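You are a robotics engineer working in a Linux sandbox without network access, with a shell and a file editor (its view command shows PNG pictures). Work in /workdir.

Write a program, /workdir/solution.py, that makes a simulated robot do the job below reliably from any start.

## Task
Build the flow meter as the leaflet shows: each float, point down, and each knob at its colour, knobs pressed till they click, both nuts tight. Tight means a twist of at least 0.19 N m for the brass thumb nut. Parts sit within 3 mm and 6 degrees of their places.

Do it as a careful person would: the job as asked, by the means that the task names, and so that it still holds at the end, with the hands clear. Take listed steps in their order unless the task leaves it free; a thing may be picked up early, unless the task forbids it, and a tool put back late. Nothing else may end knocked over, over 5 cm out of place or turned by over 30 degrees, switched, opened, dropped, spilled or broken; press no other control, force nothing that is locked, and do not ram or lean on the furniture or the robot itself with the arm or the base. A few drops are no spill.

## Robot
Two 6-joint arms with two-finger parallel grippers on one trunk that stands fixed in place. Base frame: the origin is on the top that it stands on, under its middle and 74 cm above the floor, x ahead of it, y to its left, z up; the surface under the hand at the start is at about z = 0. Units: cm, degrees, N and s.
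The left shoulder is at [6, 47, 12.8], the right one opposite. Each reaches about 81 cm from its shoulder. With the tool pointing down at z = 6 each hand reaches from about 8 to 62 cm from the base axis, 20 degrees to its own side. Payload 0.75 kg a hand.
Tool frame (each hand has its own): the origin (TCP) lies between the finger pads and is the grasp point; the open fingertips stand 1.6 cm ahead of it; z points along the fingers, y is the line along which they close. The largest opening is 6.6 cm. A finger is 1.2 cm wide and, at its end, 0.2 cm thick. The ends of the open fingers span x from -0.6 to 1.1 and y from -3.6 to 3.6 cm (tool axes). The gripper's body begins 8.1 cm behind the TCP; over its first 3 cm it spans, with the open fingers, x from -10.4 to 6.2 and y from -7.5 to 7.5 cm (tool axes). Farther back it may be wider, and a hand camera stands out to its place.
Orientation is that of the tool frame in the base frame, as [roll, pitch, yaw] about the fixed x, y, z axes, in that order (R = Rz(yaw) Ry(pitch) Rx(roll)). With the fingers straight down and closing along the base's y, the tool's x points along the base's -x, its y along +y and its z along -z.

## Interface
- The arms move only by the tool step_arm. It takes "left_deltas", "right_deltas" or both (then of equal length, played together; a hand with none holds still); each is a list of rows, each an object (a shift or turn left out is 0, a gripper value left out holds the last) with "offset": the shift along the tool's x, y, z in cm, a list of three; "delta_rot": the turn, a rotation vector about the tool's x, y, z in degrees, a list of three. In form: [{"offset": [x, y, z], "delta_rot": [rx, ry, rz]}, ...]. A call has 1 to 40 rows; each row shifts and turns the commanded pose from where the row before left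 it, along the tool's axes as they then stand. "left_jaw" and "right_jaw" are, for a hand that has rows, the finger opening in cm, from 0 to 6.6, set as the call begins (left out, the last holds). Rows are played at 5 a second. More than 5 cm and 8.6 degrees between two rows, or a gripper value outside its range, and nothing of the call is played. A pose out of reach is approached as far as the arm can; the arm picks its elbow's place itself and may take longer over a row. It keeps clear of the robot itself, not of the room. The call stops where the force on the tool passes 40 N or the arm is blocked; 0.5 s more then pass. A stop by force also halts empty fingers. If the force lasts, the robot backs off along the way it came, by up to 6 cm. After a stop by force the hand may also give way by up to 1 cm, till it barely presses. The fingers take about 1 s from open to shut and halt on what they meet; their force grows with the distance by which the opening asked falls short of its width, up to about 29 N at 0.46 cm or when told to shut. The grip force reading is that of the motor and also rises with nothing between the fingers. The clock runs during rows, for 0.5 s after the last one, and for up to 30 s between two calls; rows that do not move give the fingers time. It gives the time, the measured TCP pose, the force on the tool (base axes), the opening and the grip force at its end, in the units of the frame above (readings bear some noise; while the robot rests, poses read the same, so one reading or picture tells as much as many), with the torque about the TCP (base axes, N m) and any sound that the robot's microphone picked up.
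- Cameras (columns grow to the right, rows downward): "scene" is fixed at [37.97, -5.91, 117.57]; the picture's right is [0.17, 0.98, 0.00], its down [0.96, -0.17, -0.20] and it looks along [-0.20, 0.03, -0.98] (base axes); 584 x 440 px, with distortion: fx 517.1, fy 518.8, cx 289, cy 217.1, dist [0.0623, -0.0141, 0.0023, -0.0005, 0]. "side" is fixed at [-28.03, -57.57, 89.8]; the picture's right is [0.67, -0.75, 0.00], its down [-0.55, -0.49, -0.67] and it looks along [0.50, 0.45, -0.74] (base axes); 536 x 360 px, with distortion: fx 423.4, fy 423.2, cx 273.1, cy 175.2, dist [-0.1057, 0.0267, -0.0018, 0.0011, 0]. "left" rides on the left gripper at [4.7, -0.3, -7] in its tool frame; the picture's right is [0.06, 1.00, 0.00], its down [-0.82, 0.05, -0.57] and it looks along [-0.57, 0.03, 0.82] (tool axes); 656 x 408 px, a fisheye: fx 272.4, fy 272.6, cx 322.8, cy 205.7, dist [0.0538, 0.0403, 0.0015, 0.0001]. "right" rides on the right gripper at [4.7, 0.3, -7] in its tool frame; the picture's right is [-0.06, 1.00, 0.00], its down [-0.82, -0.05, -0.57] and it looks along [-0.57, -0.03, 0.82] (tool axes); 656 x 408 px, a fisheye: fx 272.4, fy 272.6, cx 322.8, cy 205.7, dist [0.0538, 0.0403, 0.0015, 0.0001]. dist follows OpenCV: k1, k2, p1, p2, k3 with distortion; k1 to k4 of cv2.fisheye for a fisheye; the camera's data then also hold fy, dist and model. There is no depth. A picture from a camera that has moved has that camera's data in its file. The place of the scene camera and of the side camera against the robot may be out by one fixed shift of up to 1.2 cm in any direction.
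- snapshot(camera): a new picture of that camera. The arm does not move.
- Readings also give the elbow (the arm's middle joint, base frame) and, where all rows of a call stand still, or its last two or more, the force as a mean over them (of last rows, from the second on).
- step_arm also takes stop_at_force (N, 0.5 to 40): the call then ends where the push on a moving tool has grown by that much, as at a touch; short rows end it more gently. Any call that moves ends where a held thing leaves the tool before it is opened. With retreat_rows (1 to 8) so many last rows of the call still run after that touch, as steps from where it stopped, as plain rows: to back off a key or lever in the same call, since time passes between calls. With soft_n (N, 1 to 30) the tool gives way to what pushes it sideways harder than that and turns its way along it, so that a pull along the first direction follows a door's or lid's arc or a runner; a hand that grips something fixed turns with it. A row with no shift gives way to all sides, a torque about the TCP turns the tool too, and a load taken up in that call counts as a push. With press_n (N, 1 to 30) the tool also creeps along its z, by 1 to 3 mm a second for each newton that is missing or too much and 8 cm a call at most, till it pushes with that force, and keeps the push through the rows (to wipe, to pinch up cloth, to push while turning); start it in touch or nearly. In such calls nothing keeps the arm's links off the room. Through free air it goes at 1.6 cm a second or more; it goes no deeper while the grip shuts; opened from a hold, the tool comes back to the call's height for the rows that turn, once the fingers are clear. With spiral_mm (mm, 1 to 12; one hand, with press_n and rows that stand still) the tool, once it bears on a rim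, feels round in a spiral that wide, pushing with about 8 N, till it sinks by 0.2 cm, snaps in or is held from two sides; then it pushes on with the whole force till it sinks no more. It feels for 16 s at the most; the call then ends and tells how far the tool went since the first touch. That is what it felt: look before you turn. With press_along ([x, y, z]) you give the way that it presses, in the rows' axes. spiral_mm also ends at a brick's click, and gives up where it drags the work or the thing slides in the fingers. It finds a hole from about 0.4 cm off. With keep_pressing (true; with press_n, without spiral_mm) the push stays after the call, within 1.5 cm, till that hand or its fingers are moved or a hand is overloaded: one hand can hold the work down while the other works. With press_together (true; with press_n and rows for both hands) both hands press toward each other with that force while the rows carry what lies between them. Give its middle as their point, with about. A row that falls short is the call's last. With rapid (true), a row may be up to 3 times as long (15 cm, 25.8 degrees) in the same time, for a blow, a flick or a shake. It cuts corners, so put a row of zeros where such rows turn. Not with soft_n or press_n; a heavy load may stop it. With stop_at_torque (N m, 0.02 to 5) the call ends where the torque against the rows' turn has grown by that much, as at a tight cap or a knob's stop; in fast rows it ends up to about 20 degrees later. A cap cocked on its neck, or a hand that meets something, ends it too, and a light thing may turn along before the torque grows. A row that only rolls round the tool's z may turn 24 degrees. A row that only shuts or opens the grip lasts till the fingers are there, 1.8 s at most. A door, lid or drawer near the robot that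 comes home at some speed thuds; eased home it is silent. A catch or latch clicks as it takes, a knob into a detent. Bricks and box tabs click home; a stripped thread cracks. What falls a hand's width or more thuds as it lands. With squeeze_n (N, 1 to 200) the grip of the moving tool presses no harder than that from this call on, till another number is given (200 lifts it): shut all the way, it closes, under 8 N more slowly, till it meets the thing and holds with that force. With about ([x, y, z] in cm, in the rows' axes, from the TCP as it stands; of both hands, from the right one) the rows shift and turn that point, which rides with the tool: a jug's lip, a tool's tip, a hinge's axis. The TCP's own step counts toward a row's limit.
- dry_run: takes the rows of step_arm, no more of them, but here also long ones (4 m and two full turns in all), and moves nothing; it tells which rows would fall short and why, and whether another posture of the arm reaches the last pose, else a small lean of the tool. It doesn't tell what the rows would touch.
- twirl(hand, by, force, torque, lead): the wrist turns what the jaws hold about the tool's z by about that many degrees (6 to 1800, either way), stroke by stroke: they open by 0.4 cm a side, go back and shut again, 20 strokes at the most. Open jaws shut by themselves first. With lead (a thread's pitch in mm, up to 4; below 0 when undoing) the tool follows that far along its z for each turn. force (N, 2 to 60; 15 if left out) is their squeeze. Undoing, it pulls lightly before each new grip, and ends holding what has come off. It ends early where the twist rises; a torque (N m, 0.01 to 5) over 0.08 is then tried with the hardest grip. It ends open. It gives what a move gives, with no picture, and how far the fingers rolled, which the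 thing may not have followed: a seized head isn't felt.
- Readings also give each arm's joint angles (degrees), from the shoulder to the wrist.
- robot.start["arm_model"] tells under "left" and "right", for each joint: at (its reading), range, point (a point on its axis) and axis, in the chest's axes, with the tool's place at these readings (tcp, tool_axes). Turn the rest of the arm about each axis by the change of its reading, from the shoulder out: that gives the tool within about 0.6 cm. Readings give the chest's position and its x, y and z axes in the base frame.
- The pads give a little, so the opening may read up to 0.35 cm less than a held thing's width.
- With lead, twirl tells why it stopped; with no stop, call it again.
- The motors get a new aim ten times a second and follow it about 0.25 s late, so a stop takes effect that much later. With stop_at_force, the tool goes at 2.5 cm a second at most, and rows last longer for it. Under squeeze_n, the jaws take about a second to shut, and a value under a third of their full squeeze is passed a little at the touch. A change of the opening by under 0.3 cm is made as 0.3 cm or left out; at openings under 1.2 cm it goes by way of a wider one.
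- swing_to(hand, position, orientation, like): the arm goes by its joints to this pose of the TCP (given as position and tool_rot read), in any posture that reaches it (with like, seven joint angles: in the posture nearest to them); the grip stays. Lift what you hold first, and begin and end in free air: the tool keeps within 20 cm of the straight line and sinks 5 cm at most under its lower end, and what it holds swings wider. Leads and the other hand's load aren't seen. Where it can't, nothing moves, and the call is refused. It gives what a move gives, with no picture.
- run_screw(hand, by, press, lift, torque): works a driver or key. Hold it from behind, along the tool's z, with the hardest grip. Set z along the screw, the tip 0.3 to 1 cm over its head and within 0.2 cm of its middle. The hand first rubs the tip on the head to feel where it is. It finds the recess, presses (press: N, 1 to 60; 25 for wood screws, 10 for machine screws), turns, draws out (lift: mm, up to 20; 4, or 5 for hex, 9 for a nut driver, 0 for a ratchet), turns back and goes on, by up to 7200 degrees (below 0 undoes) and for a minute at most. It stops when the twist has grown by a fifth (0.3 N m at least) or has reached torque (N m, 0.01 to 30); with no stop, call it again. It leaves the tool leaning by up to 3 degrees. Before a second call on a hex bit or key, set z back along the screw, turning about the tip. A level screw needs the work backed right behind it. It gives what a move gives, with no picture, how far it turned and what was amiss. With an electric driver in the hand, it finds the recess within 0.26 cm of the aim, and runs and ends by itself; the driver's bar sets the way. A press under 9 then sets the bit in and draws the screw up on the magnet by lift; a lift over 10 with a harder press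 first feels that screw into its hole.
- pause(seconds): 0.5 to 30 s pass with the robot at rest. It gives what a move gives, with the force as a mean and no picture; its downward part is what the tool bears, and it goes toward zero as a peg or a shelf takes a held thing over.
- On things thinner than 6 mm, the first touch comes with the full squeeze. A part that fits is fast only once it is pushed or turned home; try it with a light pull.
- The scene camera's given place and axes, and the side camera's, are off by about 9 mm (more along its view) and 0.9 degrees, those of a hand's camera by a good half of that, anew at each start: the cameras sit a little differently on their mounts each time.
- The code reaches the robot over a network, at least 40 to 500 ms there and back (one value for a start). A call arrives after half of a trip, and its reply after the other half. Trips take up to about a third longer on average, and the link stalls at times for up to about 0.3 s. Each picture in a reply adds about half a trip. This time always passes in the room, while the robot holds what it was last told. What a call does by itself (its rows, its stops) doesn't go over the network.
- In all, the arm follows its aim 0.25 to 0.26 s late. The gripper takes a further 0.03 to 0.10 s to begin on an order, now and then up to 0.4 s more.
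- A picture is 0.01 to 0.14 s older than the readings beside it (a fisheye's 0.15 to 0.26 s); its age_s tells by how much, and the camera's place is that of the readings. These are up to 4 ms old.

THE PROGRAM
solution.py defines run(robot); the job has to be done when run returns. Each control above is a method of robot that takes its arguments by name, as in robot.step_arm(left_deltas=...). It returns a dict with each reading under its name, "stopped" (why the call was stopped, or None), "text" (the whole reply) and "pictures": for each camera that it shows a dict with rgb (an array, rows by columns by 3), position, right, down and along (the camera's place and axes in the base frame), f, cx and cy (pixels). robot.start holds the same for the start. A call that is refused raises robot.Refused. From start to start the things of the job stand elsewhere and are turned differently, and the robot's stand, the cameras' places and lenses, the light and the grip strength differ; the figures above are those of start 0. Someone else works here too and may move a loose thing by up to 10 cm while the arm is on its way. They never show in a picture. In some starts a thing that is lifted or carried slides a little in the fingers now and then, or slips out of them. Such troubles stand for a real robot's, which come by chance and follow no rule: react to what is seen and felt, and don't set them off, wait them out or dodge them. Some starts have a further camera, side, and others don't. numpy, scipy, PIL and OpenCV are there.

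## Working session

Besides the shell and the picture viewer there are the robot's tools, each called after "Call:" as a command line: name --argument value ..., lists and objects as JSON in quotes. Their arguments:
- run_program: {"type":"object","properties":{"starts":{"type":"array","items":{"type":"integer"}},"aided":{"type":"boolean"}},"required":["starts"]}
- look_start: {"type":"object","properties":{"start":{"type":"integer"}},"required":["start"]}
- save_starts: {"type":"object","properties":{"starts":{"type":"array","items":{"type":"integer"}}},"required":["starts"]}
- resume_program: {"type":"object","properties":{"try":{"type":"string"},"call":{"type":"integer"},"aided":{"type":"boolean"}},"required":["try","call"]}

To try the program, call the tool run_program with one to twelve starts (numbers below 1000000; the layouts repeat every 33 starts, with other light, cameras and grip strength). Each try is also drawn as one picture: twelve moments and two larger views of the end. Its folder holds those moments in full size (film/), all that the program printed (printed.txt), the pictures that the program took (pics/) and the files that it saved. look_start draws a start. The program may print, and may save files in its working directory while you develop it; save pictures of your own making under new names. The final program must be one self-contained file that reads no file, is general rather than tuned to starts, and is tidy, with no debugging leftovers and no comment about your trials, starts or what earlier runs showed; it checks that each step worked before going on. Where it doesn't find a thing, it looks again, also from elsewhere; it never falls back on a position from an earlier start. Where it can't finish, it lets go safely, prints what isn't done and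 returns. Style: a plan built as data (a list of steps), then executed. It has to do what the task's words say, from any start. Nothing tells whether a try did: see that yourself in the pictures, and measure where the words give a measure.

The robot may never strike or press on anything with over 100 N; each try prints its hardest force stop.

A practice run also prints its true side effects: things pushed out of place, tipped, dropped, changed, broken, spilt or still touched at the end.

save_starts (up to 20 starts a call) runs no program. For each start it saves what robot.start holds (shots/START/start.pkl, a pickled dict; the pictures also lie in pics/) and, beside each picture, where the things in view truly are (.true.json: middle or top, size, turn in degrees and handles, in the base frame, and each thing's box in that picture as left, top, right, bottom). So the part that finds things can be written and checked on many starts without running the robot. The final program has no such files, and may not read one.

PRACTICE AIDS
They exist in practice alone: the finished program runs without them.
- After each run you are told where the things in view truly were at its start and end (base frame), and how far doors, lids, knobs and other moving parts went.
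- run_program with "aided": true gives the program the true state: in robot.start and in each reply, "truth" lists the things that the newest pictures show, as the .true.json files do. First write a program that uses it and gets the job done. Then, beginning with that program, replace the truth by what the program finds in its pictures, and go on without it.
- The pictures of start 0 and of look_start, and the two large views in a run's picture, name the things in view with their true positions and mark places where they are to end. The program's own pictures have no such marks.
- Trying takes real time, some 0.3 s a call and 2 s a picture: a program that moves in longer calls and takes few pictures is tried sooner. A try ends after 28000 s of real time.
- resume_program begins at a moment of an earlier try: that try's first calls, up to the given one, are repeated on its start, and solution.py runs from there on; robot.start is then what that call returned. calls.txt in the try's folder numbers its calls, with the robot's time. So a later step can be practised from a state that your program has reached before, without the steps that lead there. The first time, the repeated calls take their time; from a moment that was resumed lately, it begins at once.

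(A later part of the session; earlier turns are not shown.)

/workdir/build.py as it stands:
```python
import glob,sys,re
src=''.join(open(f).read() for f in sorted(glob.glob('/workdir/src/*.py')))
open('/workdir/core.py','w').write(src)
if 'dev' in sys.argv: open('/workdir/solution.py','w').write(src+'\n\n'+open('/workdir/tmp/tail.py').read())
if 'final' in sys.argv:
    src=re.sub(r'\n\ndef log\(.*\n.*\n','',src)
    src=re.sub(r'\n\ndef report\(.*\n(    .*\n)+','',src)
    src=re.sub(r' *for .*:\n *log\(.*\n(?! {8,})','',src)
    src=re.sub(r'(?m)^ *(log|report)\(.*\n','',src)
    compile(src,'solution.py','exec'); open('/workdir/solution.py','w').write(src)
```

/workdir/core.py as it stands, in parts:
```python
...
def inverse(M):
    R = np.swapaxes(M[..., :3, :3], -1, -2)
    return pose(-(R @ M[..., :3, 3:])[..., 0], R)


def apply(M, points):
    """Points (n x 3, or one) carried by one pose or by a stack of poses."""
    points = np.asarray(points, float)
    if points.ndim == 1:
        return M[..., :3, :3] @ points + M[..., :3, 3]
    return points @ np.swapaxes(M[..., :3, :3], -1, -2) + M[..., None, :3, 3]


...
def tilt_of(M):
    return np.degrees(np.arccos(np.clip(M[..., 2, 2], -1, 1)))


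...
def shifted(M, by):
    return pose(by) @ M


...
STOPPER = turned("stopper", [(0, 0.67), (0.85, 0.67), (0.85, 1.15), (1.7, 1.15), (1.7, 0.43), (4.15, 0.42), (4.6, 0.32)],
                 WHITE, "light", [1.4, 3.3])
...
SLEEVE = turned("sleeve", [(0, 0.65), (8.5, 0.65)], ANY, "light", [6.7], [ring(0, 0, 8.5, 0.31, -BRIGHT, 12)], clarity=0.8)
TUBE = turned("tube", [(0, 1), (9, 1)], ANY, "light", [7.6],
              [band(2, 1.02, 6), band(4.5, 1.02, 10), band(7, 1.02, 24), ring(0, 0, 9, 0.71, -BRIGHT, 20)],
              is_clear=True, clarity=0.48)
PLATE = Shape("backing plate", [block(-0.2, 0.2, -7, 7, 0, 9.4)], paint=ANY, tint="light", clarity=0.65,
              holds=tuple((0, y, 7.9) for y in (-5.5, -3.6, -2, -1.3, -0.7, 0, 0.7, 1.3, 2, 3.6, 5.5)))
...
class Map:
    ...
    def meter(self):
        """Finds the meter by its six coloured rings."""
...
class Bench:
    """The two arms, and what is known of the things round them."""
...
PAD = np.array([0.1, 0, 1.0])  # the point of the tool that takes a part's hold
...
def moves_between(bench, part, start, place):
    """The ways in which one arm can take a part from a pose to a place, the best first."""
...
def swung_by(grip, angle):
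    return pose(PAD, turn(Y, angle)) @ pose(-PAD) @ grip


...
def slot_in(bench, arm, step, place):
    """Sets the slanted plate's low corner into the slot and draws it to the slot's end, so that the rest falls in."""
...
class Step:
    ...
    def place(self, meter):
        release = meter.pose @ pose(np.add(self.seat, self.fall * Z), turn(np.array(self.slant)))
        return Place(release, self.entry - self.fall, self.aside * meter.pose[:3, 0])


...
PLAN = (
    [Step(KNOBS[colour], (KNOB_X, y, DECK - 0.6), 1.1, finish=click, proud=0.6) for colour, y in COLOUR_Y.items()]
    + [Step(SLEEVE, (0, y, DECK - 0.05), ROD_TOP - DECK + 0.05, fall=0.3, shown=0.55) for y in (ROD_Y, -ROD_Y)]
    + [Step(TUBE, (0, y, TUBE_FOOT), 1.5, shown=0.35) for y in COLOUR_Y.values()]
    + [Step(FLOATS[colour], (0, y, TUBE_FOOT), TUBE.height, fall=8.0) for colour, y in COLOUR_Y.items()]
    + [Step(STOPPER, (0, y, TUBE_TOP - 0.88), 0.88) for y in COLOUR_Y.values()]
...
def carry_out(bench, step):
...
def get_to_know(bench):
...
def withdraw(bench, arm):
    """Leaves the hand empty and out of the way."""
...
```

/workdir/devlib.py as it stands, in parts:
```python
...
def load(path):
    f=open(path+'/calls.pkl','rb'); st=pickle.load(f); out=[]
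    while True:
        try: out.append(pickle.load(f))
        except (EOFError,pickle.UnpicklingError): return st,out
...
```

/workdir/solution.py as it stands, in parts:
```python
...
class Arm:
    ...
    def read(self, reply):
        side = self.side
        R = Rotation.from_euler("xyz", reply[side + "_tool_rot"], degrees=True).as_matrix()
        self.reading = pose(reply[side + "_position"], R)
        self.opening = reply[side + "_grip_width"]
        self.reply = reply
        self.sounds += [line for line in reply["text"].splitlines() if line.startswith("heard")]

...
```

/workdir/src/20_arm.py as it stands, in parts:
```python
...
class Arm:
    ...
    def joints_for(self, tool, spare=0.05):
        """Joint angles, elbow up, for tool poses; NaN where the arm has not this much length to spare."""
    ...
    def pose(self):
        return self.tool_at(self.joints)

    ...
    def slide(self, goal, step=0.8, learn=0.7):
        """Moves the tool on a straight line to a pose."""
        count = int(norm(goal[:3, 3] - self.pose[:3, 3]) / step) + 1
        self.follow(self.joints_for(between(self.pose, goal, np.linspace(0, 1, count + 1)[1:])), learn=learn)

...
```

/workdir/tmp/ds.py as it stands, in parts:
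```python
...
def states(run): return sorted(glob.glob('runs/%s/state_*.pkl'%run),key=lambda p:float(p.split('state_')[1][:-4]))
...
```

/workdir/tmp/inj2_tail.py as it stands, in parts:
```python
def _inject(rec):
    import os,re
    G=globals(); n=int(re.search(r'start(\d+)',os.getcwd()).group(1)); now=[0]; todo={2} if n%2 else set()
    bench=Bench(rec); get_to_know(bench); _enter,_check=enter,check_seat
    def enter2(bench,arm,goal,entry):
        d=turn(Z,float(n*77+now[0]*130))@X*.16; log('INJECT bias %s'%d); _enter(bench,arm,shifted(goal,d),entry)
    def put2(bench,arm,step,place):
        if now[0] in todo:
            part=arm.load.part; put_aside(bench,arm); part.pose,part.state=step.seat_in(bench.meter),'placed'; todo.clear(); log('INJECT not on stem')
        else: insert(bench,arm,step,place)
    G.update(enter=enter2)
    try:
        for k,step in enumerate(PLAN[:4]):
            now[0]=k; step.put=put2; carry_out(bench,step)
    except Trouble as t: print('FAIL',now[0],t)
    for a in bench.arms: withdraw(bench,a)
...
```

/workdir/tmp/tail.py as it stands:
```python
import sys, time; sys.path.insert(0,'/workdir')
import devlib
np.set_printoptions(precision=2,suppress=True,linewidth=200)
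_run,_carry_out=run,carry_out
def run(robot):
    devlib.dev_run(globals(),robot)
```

```bash
cd /workdir && cat > tmp/inj3_tail.py <<'EOF'

def _inject(rec):
    import os,re
    G=globals(); n=int(re.search(r'start(\d+)',os.getcwd()).group(1))
    bench=Bench(rec); get_to_know(bench); _over,_let_go,_log=over,let_go,log; bias=[0]; last=[False]
    def over2(arm,goal,h): return _over(arm,shifted(goal,bias[0]*X),h)
    def log2(text,*a):
        _log(text,*a)
        if 'plunged' in text: bias[0]=0
    class Kept(Exception): pass
    def let_go2(arm,*a):
        if last[0]: return _let_go(arm,*a)
        raise Kept()
    def put2(bench,arm,step,place):
        G.update(over=over2,log=log2,let_go=let_go2)
        try:
            while trials:
                b,slid,swung=trials.pop(0); last[0]=not trials; bias[0]=b; _log('INJECT bias %.2f slid %.1f swung %.0f'%(b,slid,swung))
                arm.load.pose=inverse(arm.pose)@shifted(arm.pose@swung_by(arm.load.pose,swung),slid*Z)
                try: return slot_in(bench,arm,step,place)
                except Kept:
                    _log('ACCEPTED'); arm.slide(shifted(arm.pose,3.0*Z),learn=0)
            last[0]=True; slot_in(bench,arm,step,place)
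        finally: G.update(over=_over,log=_log,let_go=_let_go)
    trials=[(0,0,0),(.12,0,0),(-.12,0.9,0),(.24,0,3),(-.24,-0.6,0),(.45,0,0),(-.45,0,0)]
    try:
        for k,step in enumerate(PLAN[:15]):
            if step.shape in (SLEEVE,TUBE,STOPPER): carry_out(bench,step)
        PLAN[14].put=put2; carry_out(bench,PLAN[14])
    except Trouble as t: print('FAIL',t)
    for a in bench.arms: withdraw(bench,a)
_run=_inject
EOF
cat > tmp/p9.py <<'EOF'
from ds import *
core.log=lambda *a:None
for run in sys.argv[1:]:
    b=[s for s in map(load_state,states(run)) if s[1]==14][0][0]; t0=time.time()
    pl=PLAN[14].place(b.meter); t=[t for t in b.things if t.shape is PLATE][0]
    M=sorted(moves_between(b,t,t.pose,pl),key=lambda m:m.cost); m=M[0]; q=m.arm.joints_for(m.place.pose@inverse(m.grip))
    print(run,b.meter.pose[:2,3].round(),m.arm.side,'cost %.1f lean %.0f hold y %.1f elbow %.0f'%(m.cost,180-tilt_of(m.place.pose@inverse(m.grip)),apply(inverse(b.meter.pose)@m.place.pose@inverse(m.grip),PAD)[1],q[2]),'%.0fs'%(time.time()-t0),flush=True)
EOF
cd tmp; cd ..; timeout 200 python3 tmp/p9.py $(cd runs; ls -d 036_* 051_*) 2>&1 | tail -16
```

```text
036_start201 [32. -0.] right cost 3.7 lean 4 hold y -2.3 elbow 47 1s
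036_start204 [32. -5.] right cost 2.2 lean 4 hold y 1.9 elbow 49 1s
036_start206 [22.  0.] right cost 2.2 lean 4 hold y 1.9 elbow 51 1s
036_start208 [26. 15.] left cost 5.6 lean 11 hold y -2.3 elbow 84 4s
036_start211 [27.  5.] right cost 4.0 lean 4 hold y -2.3 elbow 47 0s
036_start217 [31. 10.] right cost 8.6 lean 26 hold y -0.9 elbow 49 4s
036_start220 [32. -0.] right cost 3.8 lean 4 hold y -2.3 elbow 47 0s
036_start221 [ 32. -10.] right cost 2.4 lean 4 hold y 1.9 elbow 70 0s
036_start226 [32. -0.] right cost 3.8 lean 2 hold y -2.3 elbow 49 0s
036_start227 [32. 15.] right cost 17.7 lean 34 hold y -4.6 elbow 53 2s
036_start228 [32.  0.] right cost 3.7 lean 2 hold y -2.3 elbow 49 0s
036_start230 [32. 10.] right cost 9.4 lean 26 hold y -0.9 elbow 47 3s
051_start425 [32. 15.] right cost 17.7 lean 34 hold y -4.6 elbow 53 2s
051_start432 [32. -0.] right cost 3.7 lean 4 hold y -2.3 elbow 47 0s
```

```bash
cd /workdir && python3 build.py dev && cat tmp/inj3_tail.py >> solution.py && python3 -c "compile(open('solution.py').read(),'s','exec')"
```

```text
(no output)
```

Call:
run_program --starts '[425,432,422,404,419,406]' --aided true

```text
start 425: the program ran to its end; ended at 923 s after 621 calls; force stops 0; side effects: none; picture: runs/052_start425/film.png
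truly, at the start (base frame, cm): flow tube middle [41.0, 46.5, 5.1], turned -85.0 degrees; red float middle [26.6, 43.6, 1.1], turned -147.0 degrees; outlet stopper middle [21.7, 19.0, 2.3], turned 9.0 degrees; flow tube middle [41.5, 41.0, 5.1], turned -85.0 degrees; yellow float middle [24.4, 36.3, 1.1], turned 62.0 degrees; outlet stopper middle [14.0, -0.9, 1.1], turned 2.0 degrees; flow tube middle [42.0, 35.5, 5.1], turned -85.0 degrees; blue float middle [25.8, 54.1, 1.1], turned -162.0 degrees; outlet stopper middle [32.5, 1.2, 2.3], turned 40.0 degrees; spacer sleeve middle [38.3, -7.1, 4.9], turned -88.0 degrees; spacer sleeve middle [38.8, -24.7, 4.9], turned -88.0 degrees; backing plate middle [42.3, -15.8, 5.3], turned -88.0 degrees; head bar middle [13.9, -10.1, 0.8], turned 1.0 degrees; red valve knob middle [4.0, 31.3, 0.9], turned -99.0 degrees; yellow valve knob middle [29.4, 49.9, 0.9], turned 20.0 degrees; blue valve knob middle [20.9, 34.2, 0.9], turned -137.0 degrees
truly, at the end (base frame, cm): flow tube middle [31.9, 15.0, 6.5], turned -135.0 degrees; red float middle [26.6, 43.6, 1.1], turned -147.0 degrees; outlet stopper middle [32.0, 19.6, 12.4], turned 22.0 degrees; flow tube middle [32.0, 19.6, 6.5], turned -122.0 degrees; yellow float middle [24.4, 36.3, 1.1], turned 62.0 degrees; outlet stopper middle [32.0, 10.4, 12.4], turned -120.0 degrees; flow tube middle [32.0, 10.4, 6.5], turned -135.0 degrees; blue float middle [25.8, 54.1, 1.1], turned -162.0 degrees; outlet stopper middle [32.0, 15.0, 12.4], turned 84.0 degrees; spacer sleeve middle [32.0, 23.6, 7.7], turned -70.0 degrees; spacer sleeve middle [32.0, 6.4, 7.7], turned -55.0 degrees; backing plate middle [33.8, 15.0, 7.1], turned -90.0 degrees; head bar middle [13.9, -10.1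, 0.8], turned 1.0 degrees; red valve knob middle [4.0, 31.3, 0.9], turned -99.0 degrees; yellow valve knob middle [29.4, 49.9, 0.9], turned 20.0 degrees; blue valve knob middle [20.9, 34.2, 0.9], turned -137.0 degrees

start 432: the program ran to its end; ended at 897 s after 600 calls; force stops 0; side effects: none; picture: runs/052_start432/film.png
truly, at the start (base frame, cm): flow tube middle [40.8, 34.9, 5.1], turned -76.0 degrees; red float middle [26.4, 25.4, 1.1], turned -14.0 degrees; outlet stopper middle [18.6, -40.6, 1.1], turned 156.0 degrees; flow tube middle [42.2, 29.6, 5.1], turned -76.0 degrees; yellow float middle [30.6, 16.2, 1.1], turned -141.0 degrees; outlet stopper middle [32.0, -51.0, 2.3], turned -32.0 degrees; flow tube middle [43.6, 24.3, 5.1], turned -76.0 degrees; blue float middle [26.3, 33.8, 1.1], turned -157.0 degrees; outlet stopper middle [19.7, -11.1, 2.3], turned 77.0 degrees; spacer sleeve middle [36.9, -18.8, 4.9], turned -101.0 degrees; spacer sleeve middle [33.4, -36.0, 4.9], turned -101.0 degrees; backing plate middle [38.9, -28.2, 5.3], turned -101.0 degrees; head bar middle [7.6, -22.6, 0.8], turned -58.0 degrees; red valve knob middle [15.3, 4.9, 0.9], turned 4.0 degrees; yellow valve knob middle [1.7, 20.6, 0.9], turned -93.0 degrees; blue valve knob middle [24.2, 14.4, 0.9], turned 134.0 degrees
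truly, at the end (base frame, cm): flow tube middle [32.0, 0.0, 6.5], turned -120.0 degrees; red float middle [26.4, 25.4, 1.1], turned -14.0 degrees; outlet stopper middle [32.0, -4.6, 12.4], turned -101.0 degrees; flow tube middle [32.0, -4.6, 6.5], turned -105.0 degrees; yellow float middle [30.6, 16.2, 1.1], turned -141.0 degrees; outlet stopper middle [32.0, 0.0, 12.4], turned 44.0 degrees; flow tube middle [32.0, 4.6, 6.5], turned -110.0 degrees; blue float middle [26.3, 33.8, 1.1], turned -157.0 degrees; outlet stopper middle [31.9, 4.6, 12.4], turned 91.0 degrees; spacer sleeve middle [32.0, -8.6, 7.7], turned -99.0 degrees; spacer sleeve middle [32.0, 8.7, 7.7], turned -56.0 degrees; backing plate middle [33.8, 0.0, 7.1], turned -90.0 degrees; head bar middle [7.6, -22.6, 0.8], turned -58.0 degrees; red valve knob middle [15.3, 4.9, 0.9], turned 4.0 degrees; yellow valve knob middle [1.7, 20.6, 0.9], turned -93.0 degrees; blue valve knob middle [24.2, 14.4, 0.9], turned 134.0 degrees

start 422: the program ran to its end; ended at 1033 s after 583 calls; force stops 0; side effects: none; picture: runs/052_start422/film.png
truly, at the start (base frame, cm): flow tube middle [33.8, 40.6, 5.1], turned -82.0 degrees; red float middle [28.8, 34.4, 2.6], turned -82.0 degrees; outlet stopper middle [23.0, -35.8, 2.3], turned 155.0 degrees; flow tube middle [34.6, 35.1, 5.1], turned -82.0 degrees; yellow float middle [24.3, 17.5, 1.1], turned 163.0 degrees; outlet stopper middle [44.3, -31.8, 2.3], turned 65.0 degrees; flow tube middle [35.3, 29.7, 5.1], turned -82.0 degrees; blue float middle [28.1, 39.8, 2.6], turned -82.0 degrees; outlet stopper middle [32.2, -36.0, 2.3], turned 34.0 degrees; spacer sleeve middle [31.6, -10.1, 4.9], turned -84.0 degrees; spacer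 sleeve middle [33.3, -27.6, 4.9], turned -84.0 degrees; backing plate middle [36.2, -18.5, 5.3], turned -84.0 degrees; head bar middle [14.9, -20.8, 0.8], turned -83.0 degrees; red valve knob middle [11.5, 25.7, 0.9], turned 146.0 degrees; yellow valve knob middle [21.5, 28.8, 0.9], turned -123.0 degrees; blue valve knob middle [6.5, 28.7, 0.9], turned -165.0 degrees
truly, at the end (base frame, cm): flow tube middle [32.0, 5.0, 6.5], turned -136.0 degrees; red float middle [28.7, 34.4, 2.6], turned -82.0 degrees; outlet stopper middle [32.0, 0.4, 12.4], turned -173.0 degrees; flow tube middle [32.0, 9.6, 6.5], turned -123.0 degrees; yellow float middle [24.3, 17.5, 1.1], turned 163.0 degrees; outlet stopper middle [31.9, 9.6, 12.4], turned 90.0 degrees; flow tube middle [32.0, 0.4, 6.5], turned -106.0 degrees; blue float middle [28.0, 39.8, 2.6], turned -82.0 degrees; outlet stopper middle [31.9, 5.0, 12.4], turned 78.0 degrees; spacer sleeve middle [32.0, 13.6, 7.7], turned -68.0 degrees; spacer sleeve middle [32.0, -3.6, 7.7], turned -55.0 degrees; backing plate middle [33.8, 5.1, 7.1], turned -90.0 degrees; head bar middle [14.9, -20.8, 0.8], turned -83.0 degrees; red valve knob middle [11.5, 25.7, 0.9], turned 146.0 degrees; yellow valve knob middle [21.5, 28.8, 0.9], turned -123.0 degrees; blue valve knob middle [6.5, 28.7, 0.9], turned -165.0 degrees

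start 404: the program ran to its end; ended at 920 s after 543 calls; force stops 0; side effects: none; picture: runs/052_start404/film.png
truly, at the start (base frame, cm): flow tube middle [24.9, 30.5, 5.1], turned -86.0 degrees; red float middle [19.5, 24.6, 2.6], turned -86.0 degrees; outlet stopper middle [7.2, -12.9, 2.3], turned 20.0 degrees; flow tube middle [25.3, 25.1, 5.1], turned -86.0 degrees; yellow float middle [15.9, 11.6, 1.7], turned -171.0 degrees; outlet stopper middle [30.7, -9.9, 2.3], turned 56.0 degrees; flow tube middle [25.7, 19.6, 5.1], turned -86.0 degrees; blue float middle [16.3, 32.2, 1.1], turned 43.0 degrees; outlet stopper middle [22.3, -42.8, 2.3], turned -174.0 degrees; spacer sleeve middle [25.2, -17.4, 4.9], turned -82.0 degrees; spacer sleeve middle [27.6, -34.8, 4.9], turned -82.0 degrees; backing plate middle [30.1, -25.6, 5.3], turned -82.0 degrees; head bar middle [6.6, -28.5, 0.8], turned 103.0 degrees; red valve knob middle [4.8, 15.3, 0.9], turned -156.0 degrees; yellow valve knob middle [0.1, 25.7, 0.9], turned -151.0 degrees; blue valve knob middle [10.0, 28.1, 0.9], turned -164.0 degrees
truly, at the end (base frame, cm): flow tube middle [22.0, 4.6, 6.5], turned -120.0 degrees; red float middle [19.4, 24.8, 2.6], turned -86.0 degrees; outlet stopper middle [22.0, 4.6, 12.4], turned 6.0 degrees; flow tube middle [22.0, -4.6, 6.5], turned -105.0 degrees; yellow float middle [15.9, 11.6, 1.7], turned -171.0 degrees; outlet stopper middle [22.0, 0.0, 12.4], turned 73.0 degrees; flow tube middle [22.0, 0.0, 6.5], turned -105.0 degrees; blue float middle [16.2, 32.3, 1.1], turned 44.0 degrees; outlet stopper middle [22.0, -4.6, 12.4], turned -114.0 degrees; spacer sleeve middle [22.0, 8.6, 7.7], turned -56.0 degrees; spacer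 sleeve middle [22.0, -8.6, 7.7], turned -54.0 degrees; backing plate middle [23.8, 0.0, 7.1], turned -90.0 degrees; head bar middle [6.6, -28.5, 0.8], turned 103.0 degrees; red valve knob middle [4.8, 15.3, 0.9], turned -156.0 degrees; yellow valve knob middle [0.1, 25.7, 0.9], turned -151.0 degrees; blue valve knob middle [10.0, 28.1, 0.9], turned -164.0 degrees

start 419: the program ran to its end; ended at 932 s after 565 calls; force stops 0; side effects: none; picture: runs/052_start419/film.png
truly, at the start (base frame, cm): flow tube middle [39.8, 22.2, 5.1], turned -97.0 degrees; red float middle [24.1, 14.2, 1.1], turned 57.0 degrees; outlet stopper middle [46.5, -34.5, 2.3], turned 7.0 degrees; flow tube middle [39.1, 16.8, 5.1], turned -97.0 degrees; yellow float middle [24.6, 10.2, 1.1], turned -67.0 degrees; outlet stopper middle [40.2, -55.0, 2.3], turned 75.0 degrees; flow tube middle [38.4, 11.3, 5.1], turned -97.0 degrees; blue float middle [26.4, 27.0, 1.1], turned 91.0 degrees; outlet stopper middle [42.6, -40.1, 2.3], turned -29.0 degrees; spacer sleeve middle [34.0, -28.3, 4.9], turned -89.0 degrees; spacer sleeve middle [34.3, -45.9, 4.9], turned -89.0 degrees; backing plate middle [37.9, -37.0, 5.3], turned -89.0 degrees; head bar middle [9.1, -20.6, 0.8], turned 116.0 degrees; red valve knob middle [7.5, 2.7, 0.9], turned 55.0 degrees; yellow valve knob middle [31.8, 29.4, 0.9], turned 156.0 degrees; blue valve knob middle [18.8, 9.5, 0.9], turned 138.0 degrees
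truly, at the end (base frame, cm): flow tube middle [32.0, -5.4, 6.5], turned -119.0 degrees; red float middle [24.1, 14.2, 1.1], turned 57.0 degrees; outlet stopper middle [32.0, -10.0, 12.4], turned 51.0 degrees; flow tube middle [32.0, -14.6, 6.5], turned -133.0 degrees; yellow float middle [24.6, 10.2, 1.1], turned -67.0 degrees; outlet stopper middle [32.0, -5.4, 12.4], turned 150.0 degrees; flow tube middle [32.0, -10.0, 6.5], turned -105.0 degrees; blue float middle [26.4, 27.0, 1.1], turned 91.0 degrees; outlet stopper middle [32.0, -14.6, 12.4], turned 30.0 degrees; spacer sleeve middle [32.0, -18.6, 7.7], turned -70.0 degrees; spacer sleeve middle [32.0, -1.4, 7.7], turned -30.0 degrees; backing plate middle [33.8, -10.0, 7.1], turned -90.0 degrees; head bar middle [9.1, -20.6, 0.8], turned 116.0 degrees; red valve knob middle [7.5, 2.7, 0.9], turned 55.0 degrees; yellow valve knob middle [31.8, 29.4, 0.9], turned 156.0 degrees; blue valve knob middle [18.8, 9.5, 0.9], turned 138.0 degrees

start 406: the program ran to its end; ended at 838 s after 562 calls; force stops 0; side effects: none; picture: runs/052_start406/film.png
truly, at the start (base frame, cm): flow tube middle [36.1, 45.7, 5.1], turned -97.0 degrees; red float middle [29.6, 40.9, 2.6], turned -97.0 degrees; outlet stopper middle [33.5, 12.2, 2.3], turned -50.0 degrees; flow tube middle [35.4, 40.2, 5.1], turned -97.0 degrees; yellow float middle [19.1, 26.1, 1.1], turned -70.0 degrees; outlet stopper middle [22.7, -33.0, 2.3], turned 175.0 degrees; flow tube middle [34.7, 34.7, 5.1], turned -97.0 degrees; blue float middle [30.3, 46.4, 2.6], turned -97.0 degrees; outlet stopper middle [18.7, -23.9, 2.3], turned -180.0 degrees; spacer sleeve middle [36.2, 0.7, 4.9], turned -101.0 degrees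; spacer sleeve middle [32.7, -16.6, 4.9], turned -101.0 degrees; backing plate middle [38.2, -8.7, 5.3], turned -101.0 degrees; head bar middle [15.1, -12.9, 0.8], turned 21.0 degrees; red valve knob middle [10.5, 23.4, 0.9], turned -151.0 degrees; yellow valve knob middle [20.5, 48.8, 0.9], turned -3.0 degrees; blue valve knob middle [25.3, 28.5, 0.9], turned 165.0 degrees
truly, at the end (base frame, cm): flow tube middle [27.0, 15.0, 6.5], turned -150.0 degrees; red float middle [29.4, 40.9, 2.6], turned -97.0 degrees; outlet stopper middle [27.0, 19.7, 12.4], turned -110.0 degrees; flow tube middle [27.0, 10.4, 6.5], turned -155.0 degrees; yellow float middle [19.1, 26.1, 1.1], turned -70.0 degrees; outlet stopper middle [26.9, 10.4, 12.4], turned -110.0 degrees; flow tube middle [26.9, 19.6, 6.5], turned -137.0 degrees; blue float middle [30.1, 46.4, 2.6], turned -97.0 degrees; outlet stopper middle [27.0, 15.0, 12.4], turned -92.0 degrees; spacer sleeve middle [27.0, 23.6, 7.7], turned -90.0 degrees; spacer sleeve middle [27.0, 6.4, 7.7], turned -80.0 degrees; backing plate middle [29.1, 15.1, 7.1], turned 90.0 degrees; head bar middle [15.1, -12.9, 0.8], turned 21.0 degrees; red valve knob middle [10.5, 23.4, 0.9], turned -151.0 degrees; yellow valve knob middle [20.5, 48.8, 0.9], turned -3.0 degrees; blue valve knob middle [25.3, 28.5, 0.9], turned 165.0 degrees
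```

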